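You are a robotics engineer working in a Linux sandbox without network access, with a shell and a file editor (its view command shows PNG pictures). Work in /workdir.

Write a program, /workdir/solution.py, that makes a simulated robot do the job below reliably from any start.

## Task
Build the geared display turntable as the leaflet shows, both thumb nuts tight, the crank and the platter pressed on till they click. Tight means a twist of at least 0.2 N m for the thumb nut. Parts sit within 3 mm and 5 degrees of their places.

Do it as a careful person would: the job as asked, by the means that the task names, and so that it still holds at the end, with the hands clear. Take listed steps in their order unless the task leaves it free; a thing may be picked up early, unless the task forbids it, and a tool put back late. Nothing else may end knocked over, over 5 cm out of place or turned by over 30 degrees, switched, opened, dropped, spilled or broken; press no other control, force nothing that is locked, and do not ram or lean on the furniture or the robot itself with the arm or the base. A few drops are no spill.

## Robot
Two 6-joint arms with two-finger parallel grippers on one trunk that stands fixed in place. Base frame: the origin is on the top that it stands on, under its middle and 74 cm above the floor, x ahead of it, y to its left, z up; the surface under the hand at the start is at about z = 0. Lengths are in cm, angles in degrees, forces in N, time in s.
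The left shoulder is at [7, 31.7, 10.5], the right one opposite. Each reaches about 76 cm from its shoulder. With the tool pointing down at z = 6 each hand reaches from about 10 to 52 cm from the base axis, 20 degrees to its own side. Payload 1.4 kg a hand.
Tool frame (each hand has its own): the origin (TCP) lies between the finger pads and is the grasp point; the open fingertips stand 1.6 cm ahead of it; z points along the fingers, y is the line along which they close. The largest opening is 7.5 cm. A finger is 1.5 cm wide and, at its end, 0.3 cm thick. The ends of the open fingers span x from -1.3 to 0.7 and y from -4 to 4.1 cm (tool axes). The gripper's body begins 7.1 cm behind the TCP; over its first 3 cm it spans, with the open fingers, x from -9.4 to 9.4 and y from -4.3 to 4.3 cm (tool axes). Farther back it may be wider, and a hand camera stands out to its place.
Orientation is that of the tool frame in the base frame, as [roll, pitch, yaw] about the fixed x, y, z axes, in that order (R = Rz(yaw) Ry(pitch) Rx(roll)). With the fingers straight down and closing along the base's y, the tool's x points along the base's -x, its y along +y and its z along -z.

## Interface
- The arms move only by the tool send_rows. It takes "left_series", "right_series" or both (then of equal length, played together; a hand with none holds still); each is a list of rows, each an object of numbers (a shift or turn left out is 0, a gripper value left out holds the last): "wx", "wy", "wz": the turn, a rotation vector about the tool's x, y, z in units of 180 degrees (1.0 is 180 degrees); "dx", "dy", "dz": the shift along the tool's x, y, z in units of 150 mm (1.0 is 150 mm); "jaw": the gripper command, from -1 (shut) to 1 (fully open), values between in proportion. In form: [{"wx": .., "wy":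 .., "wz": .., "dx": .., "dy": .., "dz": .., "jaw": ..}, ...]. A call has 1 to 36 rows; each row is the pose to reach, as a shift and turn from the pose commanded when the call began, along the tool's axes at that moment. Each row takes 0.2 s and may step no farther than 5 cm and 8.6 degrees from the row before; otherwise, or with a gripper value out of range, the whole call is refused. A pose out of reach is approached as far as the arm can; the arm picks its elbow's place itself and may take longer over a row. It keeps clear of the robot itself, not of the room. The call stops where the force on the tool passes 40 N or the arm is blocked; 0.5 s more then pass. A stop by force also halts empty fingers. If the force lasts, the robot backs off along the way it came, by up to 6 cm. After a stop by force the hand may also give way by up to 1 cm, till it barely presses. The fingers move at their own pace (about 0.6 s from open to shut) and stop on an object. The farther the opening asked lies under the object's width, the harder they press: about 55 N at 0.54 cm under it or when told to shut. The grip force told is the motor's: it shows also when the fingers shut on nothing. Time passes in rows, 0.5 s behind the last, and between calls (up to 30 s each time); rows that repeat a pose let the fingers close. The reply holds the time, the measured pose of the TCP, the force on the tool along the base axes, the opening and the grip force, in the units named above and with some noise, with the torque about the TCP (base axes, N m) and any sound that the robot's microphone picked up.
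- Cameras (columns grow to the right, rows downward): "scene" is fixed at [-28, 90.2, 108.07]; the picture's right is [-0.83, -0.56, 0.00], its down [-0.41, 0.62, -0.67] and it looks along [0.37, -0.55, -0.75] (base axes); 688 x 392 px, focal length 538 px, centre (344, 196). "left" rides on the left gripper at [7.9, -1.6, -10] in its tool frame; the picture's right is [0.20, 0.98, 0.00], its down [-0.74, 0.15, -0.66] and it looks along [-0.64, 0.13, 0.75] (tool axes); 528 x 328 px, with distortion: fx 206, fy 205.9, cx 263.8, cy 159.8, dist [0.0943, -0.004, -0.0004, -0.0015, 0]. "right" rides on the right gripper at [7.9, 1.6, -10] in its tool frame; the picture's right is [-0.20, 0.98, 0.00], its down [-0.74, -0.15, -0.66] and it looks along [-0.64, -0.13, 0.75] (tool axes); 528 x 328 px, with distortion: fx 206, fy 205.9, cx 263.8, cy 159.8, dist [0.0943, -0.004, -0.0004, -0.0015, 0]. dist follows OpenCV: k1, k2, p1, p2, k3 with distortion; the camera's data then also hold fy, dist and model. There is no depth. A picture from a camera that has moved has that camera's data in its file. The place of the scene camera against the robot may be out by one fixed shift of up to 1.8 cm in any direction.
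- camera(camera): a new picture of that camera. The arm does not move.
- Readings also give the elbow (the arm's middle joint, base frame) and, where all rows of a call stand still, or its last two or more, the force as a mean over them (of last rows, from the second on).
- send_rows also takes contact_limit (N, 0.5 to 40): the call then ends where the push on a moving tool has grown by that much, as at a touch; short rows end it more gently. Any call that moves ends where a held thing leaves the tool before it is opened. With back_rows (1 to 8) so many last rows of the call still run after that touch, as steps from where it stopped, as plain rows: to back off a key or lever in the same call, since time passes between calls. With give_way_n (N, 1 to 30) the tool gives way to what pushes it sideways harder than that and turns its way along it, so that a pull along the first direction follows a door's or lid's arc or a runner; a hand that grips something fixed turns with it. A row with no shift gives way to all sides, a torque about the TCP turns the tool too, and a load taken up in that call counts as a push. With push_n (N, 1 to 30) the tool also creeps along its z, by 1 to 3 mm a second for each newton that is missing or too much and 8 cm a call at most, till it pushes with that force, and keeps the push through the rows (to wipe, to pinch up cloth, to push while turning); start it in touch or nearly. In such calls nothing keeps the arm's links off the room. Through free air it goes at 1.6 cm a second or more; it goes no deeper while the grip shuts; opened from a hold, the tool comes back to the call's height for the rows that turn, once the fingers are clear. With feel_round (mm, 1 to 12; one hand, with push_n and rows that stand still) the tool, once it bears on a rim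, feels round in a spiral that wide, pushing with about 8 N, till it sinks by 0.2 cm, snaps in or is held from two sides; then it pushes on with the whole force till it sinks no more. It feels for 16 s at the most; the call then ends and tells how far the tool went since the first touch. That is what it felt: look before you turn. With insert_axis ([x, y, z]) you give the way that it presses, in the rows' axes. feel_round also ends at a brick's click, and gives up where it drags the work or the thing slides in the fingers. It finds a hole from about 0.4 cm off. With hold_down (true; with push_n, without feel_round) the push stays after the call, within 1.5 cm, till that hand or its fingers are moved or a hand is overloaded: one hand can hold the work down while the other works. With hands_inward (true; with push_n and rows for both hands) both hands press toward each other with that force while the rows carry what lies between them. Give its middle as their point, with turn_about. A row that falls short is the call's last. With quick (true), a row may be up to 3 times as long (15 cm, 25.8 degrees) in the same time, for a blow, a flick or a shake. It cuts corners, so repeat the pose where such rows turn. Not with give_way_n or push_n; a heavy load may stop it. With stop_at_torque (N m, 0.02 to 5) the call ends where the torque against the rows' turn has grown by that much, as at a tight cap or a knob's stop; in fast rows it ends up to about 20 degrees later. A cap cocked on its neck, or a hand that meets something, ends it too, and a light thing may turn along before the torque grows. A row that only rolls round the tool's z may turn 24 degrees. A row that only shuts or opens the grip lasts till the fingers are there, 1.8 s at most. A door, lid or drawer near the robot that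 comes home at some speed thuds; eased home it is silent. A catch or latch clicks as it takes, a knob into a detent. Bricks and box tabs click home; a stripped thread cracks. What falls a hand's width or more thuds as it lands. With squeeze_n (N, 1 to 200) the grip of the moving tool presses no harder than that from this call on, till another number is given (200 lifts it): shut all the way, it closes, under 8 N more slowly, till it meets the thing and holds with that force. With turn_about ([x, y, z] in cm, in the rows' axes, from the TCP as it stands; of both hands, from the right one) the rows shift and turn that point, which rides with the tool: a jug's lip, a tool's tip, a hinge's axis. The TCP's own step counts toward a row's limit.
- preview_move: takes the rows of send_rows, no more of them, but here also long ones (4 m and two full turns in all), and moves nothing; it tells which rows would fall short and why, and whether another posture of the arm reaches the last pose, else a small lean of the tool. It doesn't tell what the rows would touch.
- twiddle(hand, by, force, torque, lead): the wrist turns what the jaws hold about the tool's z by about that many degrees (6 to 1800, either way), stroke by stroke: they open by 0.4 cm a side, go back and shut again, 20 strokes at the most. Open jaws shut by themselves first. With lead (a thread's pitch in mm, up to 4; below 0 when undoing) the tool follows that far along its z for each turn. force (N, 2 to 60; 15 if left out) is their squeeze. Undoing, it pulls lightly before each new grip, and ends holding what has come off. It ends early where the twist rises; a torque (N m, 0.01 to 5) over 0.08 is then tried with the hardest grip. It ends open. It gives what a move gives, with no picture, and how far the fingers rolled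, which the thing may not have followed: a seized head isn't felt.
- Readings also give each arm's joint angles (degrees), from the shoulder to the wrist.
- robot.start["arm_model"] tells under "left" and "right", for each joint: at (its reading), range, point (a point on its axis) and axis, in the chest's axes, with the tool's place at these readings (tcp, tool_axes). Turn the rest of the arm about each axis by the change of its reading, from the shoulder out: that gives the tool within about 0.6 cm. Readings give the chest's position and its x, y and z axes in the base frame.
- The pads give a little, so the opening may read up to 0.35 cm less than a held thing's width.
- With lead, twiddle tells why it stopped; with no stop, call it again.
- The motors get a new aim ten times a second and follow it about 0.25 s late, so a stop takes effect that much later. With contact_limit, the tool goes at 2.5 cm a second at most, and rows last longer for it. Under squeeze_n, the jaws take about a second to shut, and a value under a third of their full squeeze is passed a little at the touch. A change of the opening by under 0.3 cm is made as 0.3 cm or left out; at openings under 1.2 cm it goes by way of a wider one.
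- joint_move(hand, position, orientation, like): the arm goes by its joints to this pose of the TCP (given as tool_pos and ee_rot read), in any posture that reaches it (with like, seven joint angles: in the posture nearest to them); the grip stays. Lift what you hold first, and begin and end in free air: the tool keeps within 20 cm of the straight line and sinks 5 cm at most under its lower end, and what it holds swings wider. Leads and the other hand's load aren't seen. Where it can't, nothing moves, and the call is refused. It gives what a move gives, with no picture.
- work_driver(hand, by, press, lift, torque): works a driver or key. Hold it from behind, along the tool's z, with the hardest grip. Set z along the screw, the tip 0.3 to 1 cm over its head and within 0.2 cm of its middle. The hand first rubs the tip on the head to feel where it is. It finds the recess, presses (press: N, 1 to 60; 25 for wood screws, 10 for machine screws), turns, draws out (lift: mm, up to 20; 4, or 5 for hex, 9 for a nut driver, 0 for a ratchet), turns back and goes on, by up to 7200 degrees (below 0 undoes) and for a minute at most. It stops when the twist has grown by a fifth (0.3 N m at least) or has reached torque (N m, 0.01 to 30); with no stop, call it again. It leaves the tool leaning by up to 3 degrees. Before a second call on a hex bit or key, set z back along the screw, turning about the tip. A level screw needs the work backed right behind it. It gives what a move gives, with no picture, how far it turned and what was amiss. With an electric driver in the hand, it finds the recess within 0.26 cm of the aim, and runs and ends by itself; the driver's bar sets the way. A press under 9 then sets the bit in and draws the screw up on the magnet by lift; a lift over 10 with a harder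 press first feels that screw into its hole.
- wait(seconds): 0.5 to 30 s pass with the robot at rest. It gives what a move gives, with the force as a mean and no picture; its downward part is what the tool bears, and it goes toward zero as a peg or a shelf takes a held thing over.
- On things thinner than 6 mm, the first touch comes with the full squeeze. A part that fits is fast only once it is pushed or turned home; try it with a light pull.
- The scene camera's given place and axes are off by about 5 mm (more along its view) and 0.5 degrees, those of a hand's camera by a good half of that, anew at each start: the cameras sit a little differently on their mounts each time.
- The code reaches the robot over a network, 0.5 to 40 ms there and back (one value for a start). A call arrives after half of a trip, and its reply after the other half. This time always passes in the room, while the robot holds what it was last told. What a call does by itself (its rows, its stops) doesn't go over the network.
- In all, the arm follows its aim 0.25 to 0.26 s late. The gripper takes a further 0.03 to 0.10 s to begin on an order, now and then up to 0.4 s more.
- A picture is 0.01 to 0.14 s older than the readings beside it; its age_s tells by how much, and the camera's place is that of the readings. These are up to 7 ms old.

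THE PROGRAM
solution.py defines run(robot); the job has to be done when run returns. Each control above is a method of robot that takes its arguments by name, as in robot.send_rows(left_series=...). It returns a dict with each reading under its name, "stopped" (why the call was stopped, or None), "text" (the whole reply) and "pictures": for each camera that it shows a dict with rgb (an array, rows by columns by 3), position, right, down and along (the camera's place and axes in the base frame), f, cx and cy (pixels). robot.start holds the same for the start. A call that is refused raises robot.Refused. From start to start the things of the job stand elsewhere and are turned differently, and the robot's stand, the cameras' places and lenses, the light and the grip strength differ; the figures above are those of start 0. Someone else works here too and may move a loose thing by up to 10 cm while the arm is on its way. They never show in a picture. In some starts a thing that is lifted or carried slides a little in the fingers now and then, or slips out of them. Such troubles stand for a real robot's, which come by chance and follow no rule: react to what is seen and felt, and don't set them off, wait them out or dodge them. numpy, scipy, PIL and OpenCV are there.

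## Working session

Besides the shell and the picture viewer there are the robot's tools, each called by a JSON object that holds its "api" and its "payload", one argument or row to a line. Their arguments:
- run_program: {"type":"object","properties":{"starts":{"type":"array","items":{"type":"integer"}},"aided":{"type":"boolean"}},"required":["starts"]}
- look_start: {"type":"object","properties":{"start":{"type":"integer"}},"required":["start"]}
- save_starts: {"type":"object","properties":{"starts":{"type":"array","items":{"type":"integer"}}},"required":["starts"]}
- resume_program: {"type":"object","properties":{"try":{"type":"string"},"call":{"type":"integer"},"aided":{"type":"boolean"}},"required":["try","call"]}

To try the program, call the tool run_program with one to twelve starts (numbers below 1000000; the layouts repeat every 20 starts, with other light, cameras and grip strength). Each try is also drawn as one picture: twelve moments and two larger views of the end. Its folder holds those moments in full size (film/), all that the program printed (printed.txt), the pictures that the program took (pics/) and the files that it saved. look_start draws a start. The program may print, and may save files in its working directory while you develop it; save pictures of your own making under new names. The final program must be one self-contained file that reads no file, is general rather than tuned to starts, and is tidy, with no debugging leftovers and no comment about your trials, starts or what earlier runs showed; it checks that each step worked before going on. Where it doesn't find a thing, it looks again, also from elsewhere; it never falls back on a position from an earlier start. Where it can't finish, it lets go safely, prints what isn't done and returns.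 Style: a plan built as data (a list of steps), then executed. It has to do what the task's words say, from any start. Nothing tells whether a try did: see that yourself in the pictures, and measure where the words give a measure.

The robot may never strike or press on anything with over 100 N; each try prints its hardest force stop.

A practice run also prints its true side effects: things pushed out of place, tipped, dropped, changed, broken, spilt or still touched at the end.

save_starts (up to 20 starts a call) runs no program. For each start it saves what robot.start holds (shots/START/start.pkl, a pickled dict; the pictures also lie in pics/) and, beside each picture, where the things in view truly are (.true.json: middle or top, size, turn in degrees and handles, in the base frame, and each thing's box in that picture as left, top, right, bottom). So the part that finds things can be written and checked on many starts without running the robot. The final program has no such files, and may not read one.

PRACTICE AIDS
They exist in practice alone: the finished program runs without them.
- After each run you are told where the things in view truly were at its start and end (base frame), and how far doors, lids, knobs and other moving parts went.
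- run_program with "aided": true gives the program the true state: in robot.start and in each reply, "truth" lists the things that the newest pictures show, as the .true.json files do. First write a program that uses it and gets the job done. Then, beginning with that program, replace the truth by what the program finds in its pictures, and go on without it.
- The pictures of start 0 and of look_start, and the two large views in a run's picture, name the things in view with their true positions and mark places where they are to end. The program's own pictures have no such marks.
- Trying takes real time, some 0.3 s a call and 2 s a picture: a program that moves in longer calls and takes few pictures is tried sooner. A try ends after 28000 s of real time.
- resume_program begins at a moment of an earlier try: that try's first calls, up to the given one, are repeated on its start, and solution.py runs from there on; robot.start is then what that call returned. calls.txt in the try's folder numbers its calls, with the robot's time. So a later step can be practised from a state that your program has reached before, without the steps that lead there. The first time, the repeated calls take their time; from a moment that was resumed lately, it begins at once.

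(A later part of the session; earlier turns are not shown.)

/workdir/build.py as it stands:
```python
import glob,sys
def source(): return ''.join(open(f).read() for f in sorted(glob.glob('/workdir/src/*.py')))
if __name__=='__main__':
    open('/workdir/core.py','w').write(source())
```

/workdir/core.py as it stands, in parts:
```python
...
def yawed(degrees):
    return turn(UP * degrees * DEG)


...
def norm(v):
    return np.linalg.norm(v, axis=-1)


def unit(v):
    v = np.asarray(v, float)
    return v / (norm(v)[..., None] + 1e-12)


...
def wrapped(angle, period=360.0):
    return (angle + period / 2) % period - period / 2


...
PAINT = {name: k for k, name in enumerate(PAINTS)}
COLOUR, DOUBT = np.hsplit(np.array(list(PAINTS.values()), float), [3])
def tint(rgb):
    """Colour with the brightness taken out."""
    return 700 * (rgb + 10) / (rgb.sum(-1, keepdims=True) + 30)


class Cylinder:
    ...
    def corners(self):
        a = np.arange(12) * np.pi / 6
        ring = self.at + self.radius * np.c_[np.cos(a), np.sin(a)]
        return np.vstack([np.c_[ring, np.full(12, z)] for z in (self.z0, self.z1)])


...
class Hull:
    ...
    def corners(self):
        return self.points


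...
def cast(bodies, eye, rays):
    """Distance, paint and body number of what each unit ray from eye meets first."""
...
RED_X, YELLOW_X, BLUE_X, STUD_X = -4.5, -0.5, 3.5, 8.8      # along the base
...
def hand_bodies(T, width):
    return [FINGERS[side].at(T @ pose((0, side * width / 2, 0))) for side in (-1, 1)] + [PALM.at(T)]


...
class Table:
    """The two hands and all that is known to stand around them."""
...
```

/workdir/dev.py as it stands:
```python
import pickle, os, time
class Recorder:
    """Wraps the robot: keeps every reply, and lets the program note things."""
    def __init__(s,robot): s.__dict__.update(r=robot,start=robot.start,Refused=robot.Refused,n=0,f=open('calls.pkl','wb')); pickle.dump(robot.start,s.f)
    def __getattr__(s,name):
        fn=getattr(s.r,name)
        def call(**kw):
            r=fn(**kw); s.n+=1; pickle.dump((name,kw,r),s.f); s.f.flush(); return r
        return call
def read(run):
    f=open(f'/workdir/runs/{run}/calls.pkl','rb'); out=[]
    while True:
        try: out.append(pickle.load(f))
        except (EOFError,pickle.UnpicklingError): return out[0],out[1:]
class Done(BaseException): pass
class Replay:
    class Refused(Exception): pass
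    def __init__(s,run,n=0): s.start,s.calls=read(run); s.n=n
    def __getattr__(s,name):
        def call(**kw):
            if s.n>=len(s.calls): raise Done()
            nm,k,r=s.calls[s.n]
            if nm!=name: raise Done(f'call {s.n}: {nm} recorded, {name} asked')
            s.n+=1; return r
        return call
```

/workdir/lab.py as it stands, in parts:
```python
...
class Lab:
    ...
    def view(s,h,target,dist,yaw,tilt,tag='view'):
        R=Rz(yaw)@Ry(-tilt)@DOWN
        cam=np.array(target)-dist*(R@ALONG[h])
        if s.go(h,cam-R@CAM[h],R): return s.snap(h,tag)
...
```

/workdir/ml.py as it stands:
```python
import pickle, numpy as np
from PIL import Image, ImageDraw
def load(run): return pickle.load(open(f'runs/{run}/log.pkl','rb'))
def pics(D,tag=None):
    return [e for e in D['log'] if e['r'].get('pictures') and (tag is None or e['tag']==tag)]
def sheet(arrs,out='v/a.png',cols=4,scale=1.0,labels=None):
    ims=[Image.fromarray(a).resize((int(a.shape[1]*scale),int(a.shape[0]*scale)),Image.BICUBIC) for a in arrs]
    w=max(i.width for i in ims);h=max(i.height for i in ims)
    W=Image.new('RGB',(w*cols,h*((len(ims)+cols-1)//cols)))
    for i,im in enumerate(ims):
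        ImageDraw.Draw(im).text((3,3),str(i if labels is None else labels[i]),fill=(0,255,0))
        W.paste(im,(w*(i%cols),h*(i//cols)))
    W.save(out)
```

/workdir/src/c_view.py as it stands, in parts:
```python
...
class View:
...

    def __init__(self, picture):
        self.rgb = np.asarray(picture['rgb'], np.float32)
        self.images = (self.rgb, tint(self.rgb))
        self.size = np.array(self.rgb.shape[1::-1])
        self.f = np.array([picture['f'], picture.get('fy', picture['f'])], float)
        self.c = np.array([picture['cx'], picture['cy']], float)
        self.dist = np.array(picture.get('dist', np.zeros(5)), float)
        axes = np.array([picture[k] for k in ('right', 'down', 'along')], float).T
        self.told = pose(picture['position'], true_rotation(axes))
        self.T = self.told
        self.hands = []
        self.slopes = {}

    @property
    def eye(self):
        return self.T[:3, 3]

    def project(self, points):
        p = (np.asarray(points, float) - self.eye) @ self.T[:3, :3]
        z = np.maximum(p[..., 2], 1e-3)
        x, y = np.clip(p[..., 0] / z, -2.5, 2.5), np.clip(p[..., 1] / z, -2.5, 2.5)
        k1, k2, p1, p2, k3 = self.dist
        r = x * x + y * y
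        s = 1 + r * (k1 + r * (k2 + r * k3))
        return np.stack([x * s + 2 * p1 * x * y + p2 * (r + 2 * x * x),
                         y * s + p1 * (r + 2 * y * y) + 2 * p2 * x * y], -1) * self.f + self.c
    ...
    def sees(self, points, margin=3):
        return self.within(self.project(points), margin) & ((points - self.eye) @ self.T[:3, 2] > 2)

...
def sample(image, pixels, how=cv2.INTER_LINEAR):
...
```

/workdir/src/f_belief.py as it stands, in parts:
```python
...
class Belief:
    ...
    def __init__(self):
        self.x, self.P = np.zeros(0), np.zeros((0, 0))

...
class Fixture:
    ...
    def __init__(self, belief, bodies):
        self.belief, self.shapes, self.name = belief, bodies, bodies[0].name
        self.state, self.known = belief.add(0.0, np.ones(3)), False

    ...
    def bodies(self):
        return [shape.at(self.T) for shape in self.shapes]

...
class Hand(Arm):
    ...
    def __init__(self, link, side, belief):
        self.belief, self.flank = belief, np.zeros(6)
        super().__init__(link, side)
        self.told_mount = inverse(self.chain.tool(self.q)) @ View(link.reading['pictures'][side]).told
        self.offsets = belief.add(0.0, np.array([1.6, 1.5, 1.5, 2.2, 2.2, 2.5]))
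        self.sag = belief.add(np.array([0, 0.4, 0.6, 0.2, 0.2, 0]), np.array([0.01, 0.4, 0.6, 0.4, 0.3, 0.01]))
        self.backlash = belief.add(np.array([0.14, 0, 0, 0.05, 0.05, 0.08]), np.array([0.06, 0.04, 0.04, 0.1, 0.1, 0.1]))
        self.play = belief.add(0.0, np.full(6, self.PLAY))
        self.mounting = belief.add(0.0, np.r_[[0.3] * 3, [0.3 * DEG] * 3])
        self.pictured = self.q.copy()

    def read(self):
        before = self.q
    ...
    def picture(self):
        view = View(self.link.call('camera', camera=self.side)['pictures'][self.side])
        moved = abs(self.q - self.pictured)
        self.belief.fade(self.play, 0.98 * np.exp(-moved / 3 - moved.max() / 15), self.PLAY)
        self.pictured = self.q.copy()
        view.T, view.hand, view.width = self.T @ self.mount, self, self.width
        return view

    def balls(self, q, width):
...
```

{"api": "run_program", "payload": {
  "starts": [22,24,25,29,30,35,37],
  "aided": true
}}

```text
start 22: the program ran to its end; ended at 46 s after 28 calls; force stops 0; side effects: none; picture: runs/008_start22/film.png
truly, at the start (base frame, cm): turntable base middle [23.9, 7.4, 2.8], turned 161.0 degrees; small gear middle [32.5, 36.7, 2.4], turned -90.0 degrees; double gear middle [32.5, 30.0, 1.4], turned -90.0 degrees; tall gear middle [32.5, 22.5, 3.0], turned -90.0 degrees; spacer middle [24.9, 30.3, 1.8], turned -112.0 degrees; spacer middle [26.9, 20.2, 1.8], turned -73.0 degrees; bridge middle [22.3, -22.5, 1.7], turned -90.0 degrees; thumb nut middle [28.1, -14.0, 1.2], turned -90.0 degrees; thumb nut middle [27.1, -23.1, 1.2], turned 85.0 degrees; hand crank middle [35.0, -15.5, 1.9], turned -90.0 degrees; platter middle [36.0, -24.5, 2.3], turned 111.0 degrees; gear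 tray middle [28.5, 29.5, 1.0], turned -90.0 degrees; platter tray middle [29.5, -22.5, 0.7], turned -90.0 degrees; turntable leaflet middle [55.3, -1.1, 13.3], turned -88.0 degrees
truly, at the end (base frame, cm): turntable base middle [23.9, 7.4, 2.8], turned 161.0 degrees; small gear middle [32.5, 36.7, 2.4], turned -90.0 degrees; double gear middle [32.5, 30.0, 1.4], turned -90.0 degrees; tall gear middle [32.5, 22.5, 3.0], turned -90.0 degrees; spacer middle [24.9, 30.3, 1.8], turned -112.0 degrees; spacer middle [26.9, 20.2, 1.8], turned -73.0 degrees; bridge middle [22.3, -22.5, 1.7], turned -90.0 degrees; thumb nut middle [28.1, -14.0, 1.2], turned -90.0 degrees; thumb nut middle [27.1, -23.1, 1.2], turned 85.0 degrees; hand crank middle [35.0, -15.5, 1.9], turned -90.0 degrees; platter middle [36.0, -24.5, 2.3], turned 111.0 degrees; gear tray middle [28.5, 29.5, 1.0], turned -90.0 degrees; platter tray middle [29.5, -22.5, 0.7], turned -90.0 degrees; turntable leaflet middle [55.3, -1.1, 13.3], turned -88.0 degrees

start 24: the program ran to its end; ended at 46 s after 28 calls; force stops 0; side effects: none; picture: runs/008_start24/film.png
truly, at the start (base frame, cm): turntable base middle [27.7, -11.4, 2.8], turned -174.0 degrees; axle middle [21.5, 20.6, 3.0], turned -94.0 degrees; axle middle [21.2, 16.6, 3.0], turned -94.0 degrees; axle middle [20.9, 12.6, 3.0], turned -94.0 degrees; small gear middle [32.1, 26.1, 2.4], turned -94.0 degrees; double gear middle [31.6, 19.4, 1.4], turned -94.0 degrees; tall gear middle [31.1, 11.9, 3.0], turned -94.0 degrees; spacer middle [23.9, 24.8, 1.8], turned 43.0 degrees; spacer middle [27.4, 26.0, 1.8], turned -169.0 degrees; bridge middle [20.6, -31.4, 1.7], turned -89.0 degrees; thumb nut middle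 [28.1, -23.0, 1.2], turned 121.0 degrees; thumb nut middle [30.0, -30.3, 1.2], turned -107.0 degrees; hand crank middle [33.3, -24.2, 1.9], turned -89.0 degrees; platter middle [34.5, -39.5, 2.3], turned -25.0 degrees; platter tray middle [27.8, -31.3, 0.7], turned -89.0 degrees; gear tray middle [27.6, 19.2, 1.0], turned -94.0 degrees
truly, at the end (base frame, cm): turntable base middle [27.7, -11.4, 2.8], turned -174.0 degrees; axle middle [21.2, 16.6, 3.0], turned -94.0 degrees; axle middle [20.9, 12.6, 3.0], turned -94.0 degrees; double gear middle [31.6, 19.4, 1.4], turned -94.0 degrees; tall gear middle [31.1, 11.9, 3.0], turned -94.0 degrees; bridge middle [20.6, -31.4, 1.7], turned -89.0 degrees; thumb nut middle [28.1, -23.0, 1.2], turned 121.0 degrees; thumb nut middle [30.0, -30.3, 1.2], turned -107.0 degrees; hand crank middle [33.3, -24.2, 1.9], turned -89.0 degrees; platter middle [34.5, -39.5, 2.3], turned -25.0 degrees; platter tray middle [27.8, -31.3, 0.7], turned -89.0 degrees; gear tray middle [27.6, 19.2, 1.0], turned -94.0 degrees; turntable leaflet middle [57.4, -8.8, 13.3], turned -79.0 degrees

start 25: the program ran to its end; ended at 45 s after 28 calls; force stops 0; side effects: none; picture: runs/008_start25/film.png
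truly, at the start (base frame, cm): turntable base middle [22.0, -3.7, 2.8], turned 175.0 degrees; small gear middle [32.5, 26.7, 2.4], turned -90.0 degrees; double gear middle [32.5, 20.0, 1.4], turned -90.0 degrees; tall gear middle [32.5, 12.5, 3.0], turned -90.0 degrees; spacer middle [23.1, 24.1, 1.8], turned 28.0 degrees; spacer middle [25.9, 14.2, 1.8], turned -62.0 degrees; bridge middle [22.6, -33.0, 1.7], turned -83.0 degrees; thumb nut middle [28.5, -30.0, 1.2], turned 70.0 degrees; thumb nut middle [33.2, -20.7, 1.2], turned -49.0 degrees; hand crank middle [35.7, -26.8, 1.9], turned -118.0 degrees; platter middle [34.6, -36.8, 2.3], turned -83.0 degrees; platter tray middle [29.8, -32.2, 0.7], turned -83.0 degrees; gear tray middle [28.5, 19.5, 1.0], turned -90.0 degrees; turntable leaflet middle [54.8, 2.2, 13.3], turned -91.0 degrees
truly, at the end (base frame, cm): turntable base middle [22.0, -3.7, 2.8], turned 175.0 degrees; small gear middle [32.5, 26.7, 2.4], turned -90.0 degrees; double gear middle [32.5, 20.0, 1.4], turned -90.0 degrees; tall gear middle [32.5, 12.5, 3.0], turned -90.0 degrees; spacer middle [23.1, 24.1, 1.8], turned 28.0 degrees; spacer middle [25.9, 14.2, 1.8], turned -62.0 degrees; bridge middle [22.6, -33.0, 1.7], turned -83.0 degrees; thumb nut middle [28.5, -30.0, 1.2], turned 70.0 degrees; thumb nut middle [33.2, -20.7, 1.2], turned -49.0 degrees; hand crank middle [35.7, -26.8, 1.9], turned -118.0 degrees; platter middle [34.6, -36.8, 2.3], turned -83.0 degrees; platter tray middle [29.8, -32.2, 0.7], turned -83.0 degrees; gear tray middle [28.5, 19.5, 1.0], turned -90.0 degrees; turntable leaflet middle [54.8, 2.2, 13.3], turned -91.0 degrees

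start 29: the program ran to its end; ended at 45 s after 28 calls; force stops 0; side effects: none; picture: runs/008_start29/film.png
truly, at the start (base frame, cm): turntable base middle [15.5, 4.4, 2.8], turned 74.0 degrees; small gear middle [27.5, 36.7, 2.4], turned -90.0 degrees; double gear middle [27.5, 30.0, 1.4], turned -90.0 degrees; tall gear middle [27.5, 22.5, 3.0], turned -90.0 degrees; spacer middle [22.7, 36.7, 1.8], turned -176.0 degrees; spacer middle [21.9, 30.1, 1.8], turned -150.0 degrees; bridge middle [17.3, -22.5, 1.7], turned -90.0 degrees; thumb nut middle [23.1, -14.0, 1.2], turned -90.0 degrees; thumb nut middle [23.1, -19.2, 1.2], turned -90.0 degrees; hand crank middle [31.4, -19.5, 1.9], turned -104.0 degrees; platter middle [25.3, -31.5, 2.3], turned 19.0 degrees; gear tray middle [23.5, 29.5, 1.0], turned -90.0 degrees; platter tray middle [24.5, -22.5, 0.7], turned -90.0 degrees; turntable leaflet middle [51.3, 10.3, 13.3], turned -101.0 degrees
truly, at the end (base frame, cm): turntable base middle [15.5, 4.4, 2.8], turned 74.0 degrees; small gear middle [27.5, 36.7, 2.4], turned -90.0 degrees; double gear middle [27.5, 30.0, 1.4], turned -90.0 degrees; tall gear middle [27.5, 22.5, 3.0], turned -90.0 degrees; spacer middle [22.7, 36.7, 1.8], turned -176.0 degrees; spacer middle [21.9, 30.1, 1.8], turned -150.0 degrees; bridge middle [17.3, -22.5, 1.7], turned -90.0 degrees; thumb nut middle [23.1, -14.0, 1.2], turned -90.0 degrees; thumb nut middle [23.1, -19.2, 1.2], turned -90.0 degrees; hand crank middle [31.4, -19.5, 1.9], turned -104.0 degrees; platter middle [25.3, -31.5, 2.3], turned 19.0 degrees; gear tray middle [23.5, 29.5, 1.0], turned -90.0 degrees; platter tray middle [24.5, -22.5, 0.7], turned -90.0 degrees;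 turntable leaflet middle [51.3, 10.3, 13.3], turned -101.0 degrees

start 30: the program ran to its end; ended at 47 s after 28 calls; force stops 0; side effects: none; picture: runs/008_start30/film.png
truly, at the start (base frame, cm): turntable base middle [20.9, 12.9, 2.8], turned 2.0 degrees; axle middle [22.4, 40.9, 3.0], turned -92.0 degrees; axle middle [22.3, 36.9, 3.0], turned -92.0 degrees; axle middle [22.1, 32.9, 3.0], turned -92.0 degrees; small gear middle [32.8, 46.8, 2.4], turned -92.0 degrees; double gear middle [32.6, 40.1, 1.4], turned -92.0 degrees; tall gear middle [32.8, 30.9, 3.1], turned -146.0 degrees; spacer middle [27.1, 47.4, 1.8], turned 29.0 degrees; spacer middle [27.1, 36.8, 1.8], turned -92.0 degrees; bridge middle [21.8, -11.2, 1.7], turned -99.0 degrees; thumb nut middle [28.9, -3.7, 1.2], turned -99.0 degrees; thumb nut middle [28.0, -8.8, 1.2], turned -99.0 degrees; hand crank middle [35.4, -6.2, 1.9], turned -99.0 degrees; platter middle [30.2, -19.2, 2.3], turned 26.0 degrees; gear tray middle [28.6, 39.7, 1.0], turned -92.0 degrees; platter tray middle [28.9, -12.3, 0.7], turned -99.0 degrees
truly, at the end (base frame, cm): turntable base middle [20.9, 12.9, 2.8], turned 2.0 degrees; axle middle [22.4, 40.9, 3.0], turned -92.0 degrees; axle middle [22.3, 36.9, 3.0], turned -92.0 degrees; axle middle [22.1, 32.9, 3.0], turned -92.0 degrees; small gear middle [32.8, 46.8, 2.4], turned -92.0 degrees; double gear middle [32.6, 40.1, 1.4], turned -92.0 degrees; tall gear middle [32.8, 30.9, 3.1], turned -146.0 degrees; spacer middle [27.1, 47.4, 1.8], turned 29.0 degrees; spacer middle [27.1, 36.8, 1.8], turned -92.0 degrees; bridge middle [21.8, -11.2, 1.7], turned -99.0 degrees; thumb nut middle [28.9, -3.7, 1.2], turned -99.0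 degrees; thumb nut middle [28.0, -8.8, 1.2], turned -99.0 degrees; hand crank middle [35.4, -6.2, 1.9], turned -99.0 degrees; platter middle [30.2, -19.2, 2.3], turned 26.0 degrees; gear tray middle [28.6, 39.7, 1.0], turned -92.0 degrees; platter tray middle [28.9, -12.3, 0.7], turned -99.0 degrees

start 35: the program ran to its end; ended at 46 s after 28 calls; force stops 0; side effects: none; picture: runs/008_start35/film.png
truly, at the start (base frame, cm): turntable base middle [22.1, 5.6, 2.8], turned 21.0 degrees; axle middle [17.6, 29.9, 3.0], turned -85.0 degrees; axle middle [17.9, 25.9, 3.0], turned -85.0 degrees; axle middle [18.3, 22.0, 3.0], turned -85.0 degrees; small gear middle [27.1, 37.1, 2.4], turned -85.0 degrees; double gear middle [27.8, 30.4, 1.4], turned -85.0 degrees; tall gear middle [25.3, 22.4, 3.0], turned -62.0 degrees; spacer middle [21.5, 36.0, 1.8], turned 97.0 degrees; spacer middle [15.7, 34.9, 1.8], turned 110.0 degrees; bridge middle [17.4, -21.2, 1.7], turned -97.0 degrees; thumb nut middle [26.5, -22.1, 1.2], turned -106.0 degrees; thumb nut middle [22.0, -21.9, 1.2], turned -14.0 degrees; hand crank middle [29.0, -14.0, 1.9], turned 148.0 degrees; platter middle [26.0, -31.1, 2.3], turned 124.0 degrees; gear tray middle [23.8, 29.5, 1.0], turned -85.0 degrees; platter tray middle [24.6, -22.1, 0.7], turned -97.0 degrees
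truly, at the end (base frame, cm): turntable base middle [22.1, 5.6, 2.8], turned 21.0 degrees; axle middle [17.6, 29.9, 3.0], turned -85.0 degrees; axle middle [17.9, 25.9, 3.0], turned -85.0 degrees; axle middle [18.3, 22.0, 3.0], turned -85.0 degrees; small gear middle [27.1, 37.1, 2.4], turned -85.0 degrees; double gear middle [27.8, 30.4, 1.4], turned -85.0 degrees; tall gear middle [25.3, 22.4, 3.0], turned -62.0 degrees; spacer middle [21.5, 36.0, 1.8], turned 97.0 degrees; spacer middle [15.7, 34.9, 1.8], turned 110.0 degrees; bridge middle [17.4, -21.2, 1.7], turned -97.0 degrees; thumb nut middle [26.5, -22.1, 1.2], turned -106.0 degrees; thumb nut middle [22.0, -21.9, 1.2], turned -14.0 degrees; hand crank middle [29.0, -14.0, 1.9], turned 148.0 degrees; platter middle [26.0, -31.1, 2.3], turned 124.0 degrees; gear tray middle [23.8, 29.5, 1.0], turned -85.0 degrees; platter tray middle [24.6, -22.1, 0.7], turned -97.0 degrees

start 37: the program ran to its end; ended at 45 s after 28 calls; force stops 0; side effects: none; picture: runs/008_start37/film.png
truly, at the start (base frame, cm): turntable base middle [29.3, 3.7, 2.8], turned -106.0 degrees; axle middle [22.3, 30.5, 3.0], turned -90.0 degrees; axle middle [22.3, 26.5, 3.0], turned -90.0 degrees; axle middle [22.3, 22.5, 3.0], turned -90.0 degrees; small gear middle [32.5, 36.7, 2.4], turned -90.0 degrees; double gear middle [32.5, 30.0, 1.4], turned -90.0 degrees; tall gear middle [32.5, 22.5, 3.0], turned -90.0 degrees; spacer middle [25.3, 30.6, 1.8], turned -36.0 degrees; spacer middle [27.3, 24.8, 1.8], turned 71.0 degrees; bridge middle [21.7, -22.5, 1.7], turned -100.0 degrees; thumb nut middle [28.9, -15.2, 1.2], turned -100.0 degrees; hand crank middle [35.5, -14.3, 1.9], turned -11.0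 degrees; platter middle [34.6, -30.4, 2.3], turned -10.0 degrees; gear tray middle [28.5, 29.5, 1.0], turned -90.0 degrees; platter tray middle [28.8, -23.8, 0.7], turned -100.0 degrees; turntable leaflet middle [57.1, 10.9, 13.3], turned -100.0 degrees
truly, at the end (base frame, cm): turntable base middle [29.3, 3.7, 2.8], turned -106.0 degrees; axle middle [22.3, 30.5, 3.0], turned -90.0 degrees; axle middle [22.3, 26.5, 3.0], turned -90.0 degrees; axle middle [22.3, 22.5, 3.0], turned -90.0 degrees; small gear middle [32.5, 36.7, 2.4], turned -90.0 degrees; double gear middle [32.5, 30.0, 1.4], turned -90.0 degrees; tall gear middle [32.5, 22.5, 3.0], turned -90.0 degrees; spacer middle [25.3, 30.6, 1.8], turned -36.0 degrees; spacer middle [27.3, 24.8, 1.8], turned 71.0 degrees; bridge middle [21.7, -22.5, 1.7], turned -100.0 degrees; thumb nut middle [28.9, -15.2, 1.2], turned -100.0 degrees; thumb nut middle [28.0, -20.3, 1.2], turned -100.0 degrees; hand crank middle [35.5, -14.3, 1.9], turned -11.0 degrees; platter middle [34.6, -30.4, 2.3], turned -10.0 degrees; gear tray middle [28.5, 29.5, 1.0], turned -90.0 degrees; platter tray middle [28.8, -23.8, 0.7], turned -100.0 degrees
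```

```bash
cd /workdir; ls runs; cat > t10.py <<'E'
from tl import *
import dev,glob
out=[]
for r in sorted(glob.glob('runs/00[78]_*')):
    st,C=dev.read(r[5:]); P=[c[2]['pictures'][c[1]['camera']]['rgb'][:200] for c in C if c[0]=='camera']
    out+=[P[k] for k in (1,3,5,7,9,11)]
sheet(out,cols=6,scale=0.5)
E
python t10.py
```

```text
002_start1
003_start1
004_start1
005_start1
005_start3
006_start2
007_start20
008_start22
008_start24
008_start25
008_start29
008_start30
008_start35
008_start37
```

View /workdir/v/a.png

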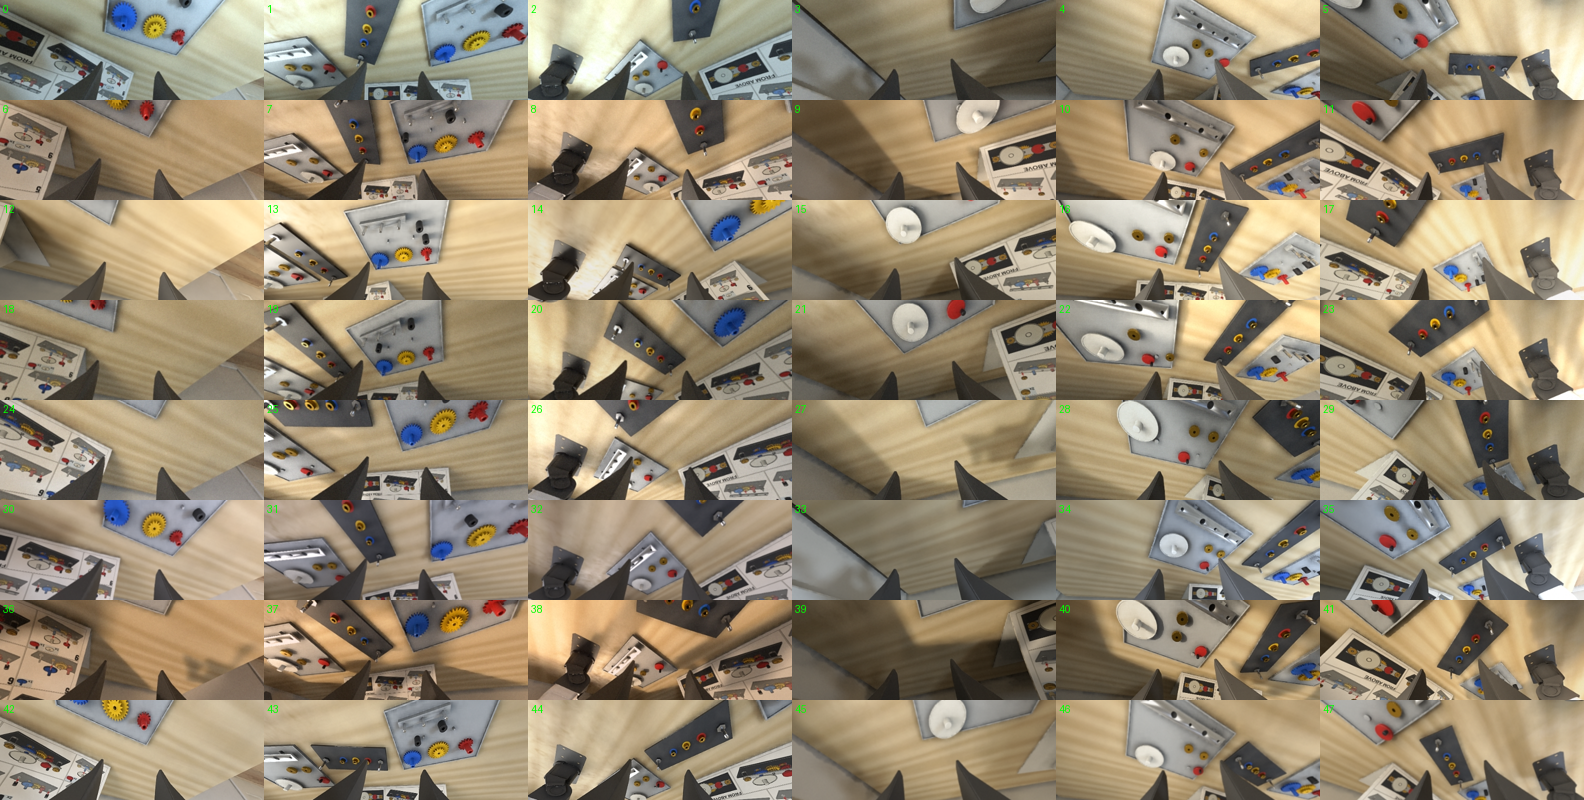

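```bash
cd /workdir; python - <<'E'
s=open('src/c_view.py').read()
s=s.replace('''    def __init__(self, picture):
        self.rgb = np.asarray(picture['rgb'], np.float32)
        self.images = (self.rgb, tint(self.rgb))
''','''    def __init__(self, picture):
        self.raw = np.asarray(picture['rgb'], np.float32)
        self.balance(np.ones(3))
''')
s=s.replace('''        self.hands = []
        self.slopes = {}
''','''        self.hands = []

    def balance(self, gains):
        """Takes the colour cast out; what is burnt out stays white."""
        burnt = np.clip((self.raw.min(-1, keepdims=True) - 225) / 25, 0, 1)
        self.rgb = (self.raw * (gains + (1 - gains) * burnt)).astype(np.float32)
        self.images, self.slopes = (self.rgb, tint(self.rgb)), {}

    def shows(self, points, around=()):
        """Which points are in the picture and hidden neither by a hand nor by these bodies."""
        seen = self.sees(points)
        way = points[seen] - self.eye
        seen[seen] = cast(self.hands + list(around), self.eye, unit(way))[0] > norm(way) - 0.15
        return seen
''')
open('src/c_view.py','w').write(s)
s=open('src/f_belief.py').read()
s=s.replace('''        view.T, view.hand, view.width = self.T @ self.mount, self, self.width
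''','''        view.T, view.hand, view.width = self.T @ self.mount, self, self.width
        view.balance(self.gains)
''').replace("        self.pictured = self.q.copy()\n\n    def read","        self.pictured, self.gains = self.q.copy(), np.ones(3)\n\n    def read")
open('src/f_belief.py','w').write(s)
E
cat > src/h_seeing.py <<'E'


# ---------------------------------------------------------------- finding things

CELL = 0.5
GROUND = np.stack(np.meshgrid(np.arange(0, 52, CELL), np.arange(-56, 62, CELL), [0.8], indexing='ij'), -1)[:, :, 0]
WOOD = COLOUR[PAINT['wood']]


def from_above(view):
    """The table's colours on the ground grid, and how much each cell's is worth."""
    points = GROUND.reshape(-1, 3)
    seen = view.shows(points).reshape(GROUND.shape[:2])
    seen = cv2.erode(seen.astype(np.uint8), np.ones((5, 5)), borderValue=1)
    return sample(view.rgb, view.project(GROUND)), seen * np.clip((55 - norm(GROUND - view.eye)) / 25, 0, 1) ** 2


def white_balance(views):
    """Gains that give the table, which fills most of the pictures, its usual hue."""
    colours = np.vstack([rgb[(worth > 0.3) & (GROUND[..., 0] < 42)] for rgb, worth in map(from_above, views)])
    colours = colours[(colours.max(1) < 245) & (colours.max(1) > 70)]
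    warmth = colours[:, 0] / colours[:, 2].clip(1)
    wood = colours[warmth > np.percentile(warmth, 40)]
    gains = np.median(WOOD / wood.clip(1) * (wood.sum(1) / WOOD.sum())[:, None], 0)
    return gains / gains.mean()


def ground_map(views):
    """Per cell: how unlike wood it is, how dark, how red and how blue; and how well it was seen."""
    total, weight = 0, 0
    for rgb, worth in map(from_above, views):
        if not worth.any():
            continue
        hue, light = tint(rgb), rgb.sum(-1)
        warmth = hue[..., 0] - hue[..., 2]
        burnt = np.clip((rgb.max(-1) - 235) / 20, 0, 1)
        unlike = np.clip((np.maximum(72 - 45 * burnt - warmth, warmth - 170)) / 40, 0, 1)
        woody = (worth * (1 - unlike) + 1e-4).astype(np.float32)
        usual = cv2.GaussianBlur(light * woody, (0, 0), 12) / cv2.GaussianBlur(woody, (0, 0), 12)
        marks = [unlike, np.clip((0.8 - light / usual) / 0.25, 0, 1) * unlike,
                 np.clip((hue[..., 0] - hue[..., 1] - 90) / 90, 0, 1), np.clip((-warmth - 70) / 90, 0, 1)]
        total, weight = total + np.stack(marks, -1) * worth[..., None], weight + worth
    return (total / (weight[..., None] + 1e-6)).astype(np.float32), np.clip(weight * 4, 0, 1).astype(np.float32)


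def ground_places(marks, seen, fixture, allowed, count=2):
    """The likeliest (x, y, yaw) of a fixture on the ground map."""
    size = fixture.shapes[0].solids[0].corners().max(0)[:2]
    offsets = np.stack(np.meshgrid(*[np.arange(-17, 17.1, CELL)] * 2, [0], indexing='ij'), -1)[:, :, 0]
    is_base, found = fixture.name == 'base', []

    def mean(image, mask):
        return cv2.filter2D(image * seen, -1, (mask / mask.sum()).astype(np.float32), borderType=cv2.BORDER_CONSTANT)

    for yaw in np.arange(0, 360 if is_base else 180, 4):
        own = (offsets @ yawed(yaw))[..., :2]
        out = (abs(own) - size).max(-1)
        inside, rim, outside = out < -0.4, (out < -0.4) & (out > -2.5), (out > 0.4) & (out < 2)
        if is_base:
            score = mean(marks[..., 1] - 0.3, rim) + mean(0.6 - marks[..., 1], outside) + mean(marks[..., 0] - 0.5, inside)
            for x, k in ((RED_X, 2), (BLUE_X, 3)):
                score += 0.8 * mean(marks[..., k] - marks[..., 5 - k], norm(own - (x, 0)) < 1.7)
        else:
            light = marks[..., 0] - marks[..., 1] * (1 - marks[..., 2] - marks[..., 3])
            score = mean(light - 0.5, rim) + mean(0.5 - light, outside) + mean(light - 0.5, inside)
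        score[~allowed] = -9
        k = np.unravel_index(score.argmax(), score.shape)
        found.append((score[k], np.r_[GROUND[k][:2], yaw]))
    places = []
    for score, place in sorted(found, key=lambda f: -f[0]):
        if all(norm(place[:2] - p[:2]) > 4 or abs(wrapped(place[2] - p[2], 360 if is_base else 180)) > 25 for _, p in places):
            places.append((score, place))
    return places[:count]
E
python build.py
cat > t10.py <<'E'
from tl import *
import dev,glob
def sweep(run):
    R=dev.Replay(run); W=Table(R); V=[]
    for nm,kw,r in list(R.calls):
        if nm=='camera':
            h=W.hands[kw['camera']]; v=h.picture(); v.hands=hand_bodies(h.T,h.width); V.append(v)
        else: W.link.call(nm)
    T={}
    for r in [R.start]+[c[2] for c in R.calls]:
        for t in r.get('truth') or []: T[(t['name'],*t['centre'])]=t
    return W,V,list(T.values())
if __name__=='__main__':
  out=[]
  for r in sorted(glob.glob('runs/00[78]_*')):
    W,V,T=sweep(r[5:]); t0=time.time()
    for h in W.hands.values():
        U=[v for v in V if v.hand is h]; g=white_balance(U)
        for v in U: v.balance(g)
        m,seen=ground_map(U)
        im=np.dstack([m[...,0]*.6+m[...,2]*.4,m[...,0]*.6-m[...,1]*.5,m[...,0]*.6-m[...,1]*.5+m[...,3]]).clip(0,1)*seen[...,None]+(1-seen[...,None])*[0,.3,0]
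        out.append((im*255).astype(np.uint8))
        for f,nm in ((W.base,'turntable base'),(W.trays[h.side],W.trays[h.side].name)):
            al=(GROUND[...,0]>10)&(GROUND[...,0]<40)
            if f is not W.base: al&=GROUND[...,1]*h.shoulder[1]>0
            t=[t for t in T if t['name']==nm][0]; tt=np.r_[t['centre'][:2],t['yaw']]
            print(r[9:],h.side[0],nm[:6],[(round(float(s),2),np.r_[(p-tt)[:2],wrapped((p-tt)[2],360 if f is W.base else 180)].round(1).tolist()) for s,p in ground_places(m,seen,f,al)])
  print(time.time()-t0)
  sheet(out,cols=4,scale=1.6)
E
python t10.py
```

```text
start20 l turnta [(1.77, [0.1, -2.0, 1.0]), (1.63, [11.6, 22.0, -31.0])]
start20 l gear t [(1.08, [1.1, -0.3, 1.0]), (0.74, [1.1, 0.2, 77.0])]
start20 r turnta [(1.63, [0.6, 0.5, 1.0]), (1.3, [5.6, -22.0, -87.0])]
start20 r platte [(0.99, [-0.5, 0.1, -2.0]), (0.65, [-0.5, -0.9, 82.0])]
start22 l turnta [(1.92, [-0.4, 1.6, -1.0]), (1.45, [6.6, 19.6, 127.0])]
start22 l gear t [(0.72, [-2.5, 1.0, -86.0]), (0.71, [-1.0, 0.5, 2.0])]
start22 r turnta [(1.94, [-0.4, 1.1, -1.0]), (1.25, [-1.4, 1.6, 175.0])]
start22 r platte [(0.88, [-1.0, 1.0, -2.0]), (0.65, [-0.5, -1.0, 86.0])]
start24 l turnta [(1.6, [0.8, 23.4, 174.0]), (1.52, [3.3, 27.4, 94.0])]
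start24 l gear t [(0.95, [0.4, 0.3, -2.0]), (0.64, [-0.1, 0.3, -74.0])]
start24 r turnta [(1.99, [-1.2, -1.1, -2.0]), (1.53, [-0.7, 22.4, 174.0])]
start24 r platte [(0.72, [-1.3, -0.2, -3.0]), (0.66, [-2.8, -0.2, -87.0])]
start25 l turnta [(1.68, [7.5, 15.7, -175.0]), (1.64, [0.5, -1.3, 5.0])]
start25 l gear t [(0.99, [0.0, 0.0, 2.0]), (0.72, [0.0, 0.0, -74.0])]
start25 r turnta [(2.1, [0.5, -1.8, 1.0]), (1.56, [7.0, 15.2, -175.0])]
start25 r platte [(0.91, [-0.8, -1.3, -1.0]), (0.74, [-1.3, -1.8, -85.0])]
start29 l turnta [(1.84, [-1.0, 1.6, -2.0]), (1.41, [11.5, 22.1, -162.0])]
start29 l gear t [(0.57, [-2.0, 0.0, 2.0]), (0.57, [-3.0, 0.0, -86.0])]
start29 r turnta [(2.2, [-0.5, 2.1, 2.0]), (1.51, [-0.5, 3.1, -178.0])]
start29 r platte [(0.83, [0.5, 1.5, -2.0]), (0.69, [-0.5, 3.0, 86.0])]
start30 l turnta [(2.0, [-0.9, -1.4, 2.0]), (1.5, [10.6, 21.6, -58.0])]
start30 l gear t [(1.11, [-0.1, -0.2, 0.0]), (0.74, [-0.1, -0.2, 76.0])]
start30 r turnta [(1.76, [0.6, -4.4, -2.0]), (1.2, [1.6, -4.4, 178.0])]
start30 r platte [(0.8, [-0.4, -2.7, -1.0]), (0.62, [0.6, -2.2, -85.0])]
start35 l turnta [(1.58, [-0.1, 3.9, -1.0]), (1.31, [2.9, 23.4, -133.0])]
start35 l gear t [(0.51, [-3.8, 1.0, -87.0]), (0.4, [-2.3, 0.0, 1.0])]
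start35 r turnta [(2.29, [-0.6, -0.1, -1.0]), (1.51, [6.9, -24.1, -105.0])]
start35 r platte [(0.86, [-0.6, 0.1, 1.0]), (0.62, [-1.6, 1.6, 89.0])]
start37 l turnta [(2.07, [-0.3, -1.2, -2.0]), (1.58, [3.2, 14.3, -174.0])]
start37 l gear t [(0.99, [0.5, -0.5, -2.0]), (0.72, [-1.0, 1.5, 86.0])]
start37 r turnta [(1.94, [-0.8, 3.8, -2.0]), (1.26, [-1.3, 2.3, 178.0])]
start37 r platte [(0.84, [0.7, 2.3, 0.0]), (0.77, [0.2, 4.3, 88.0])]
12.994226455688477
```

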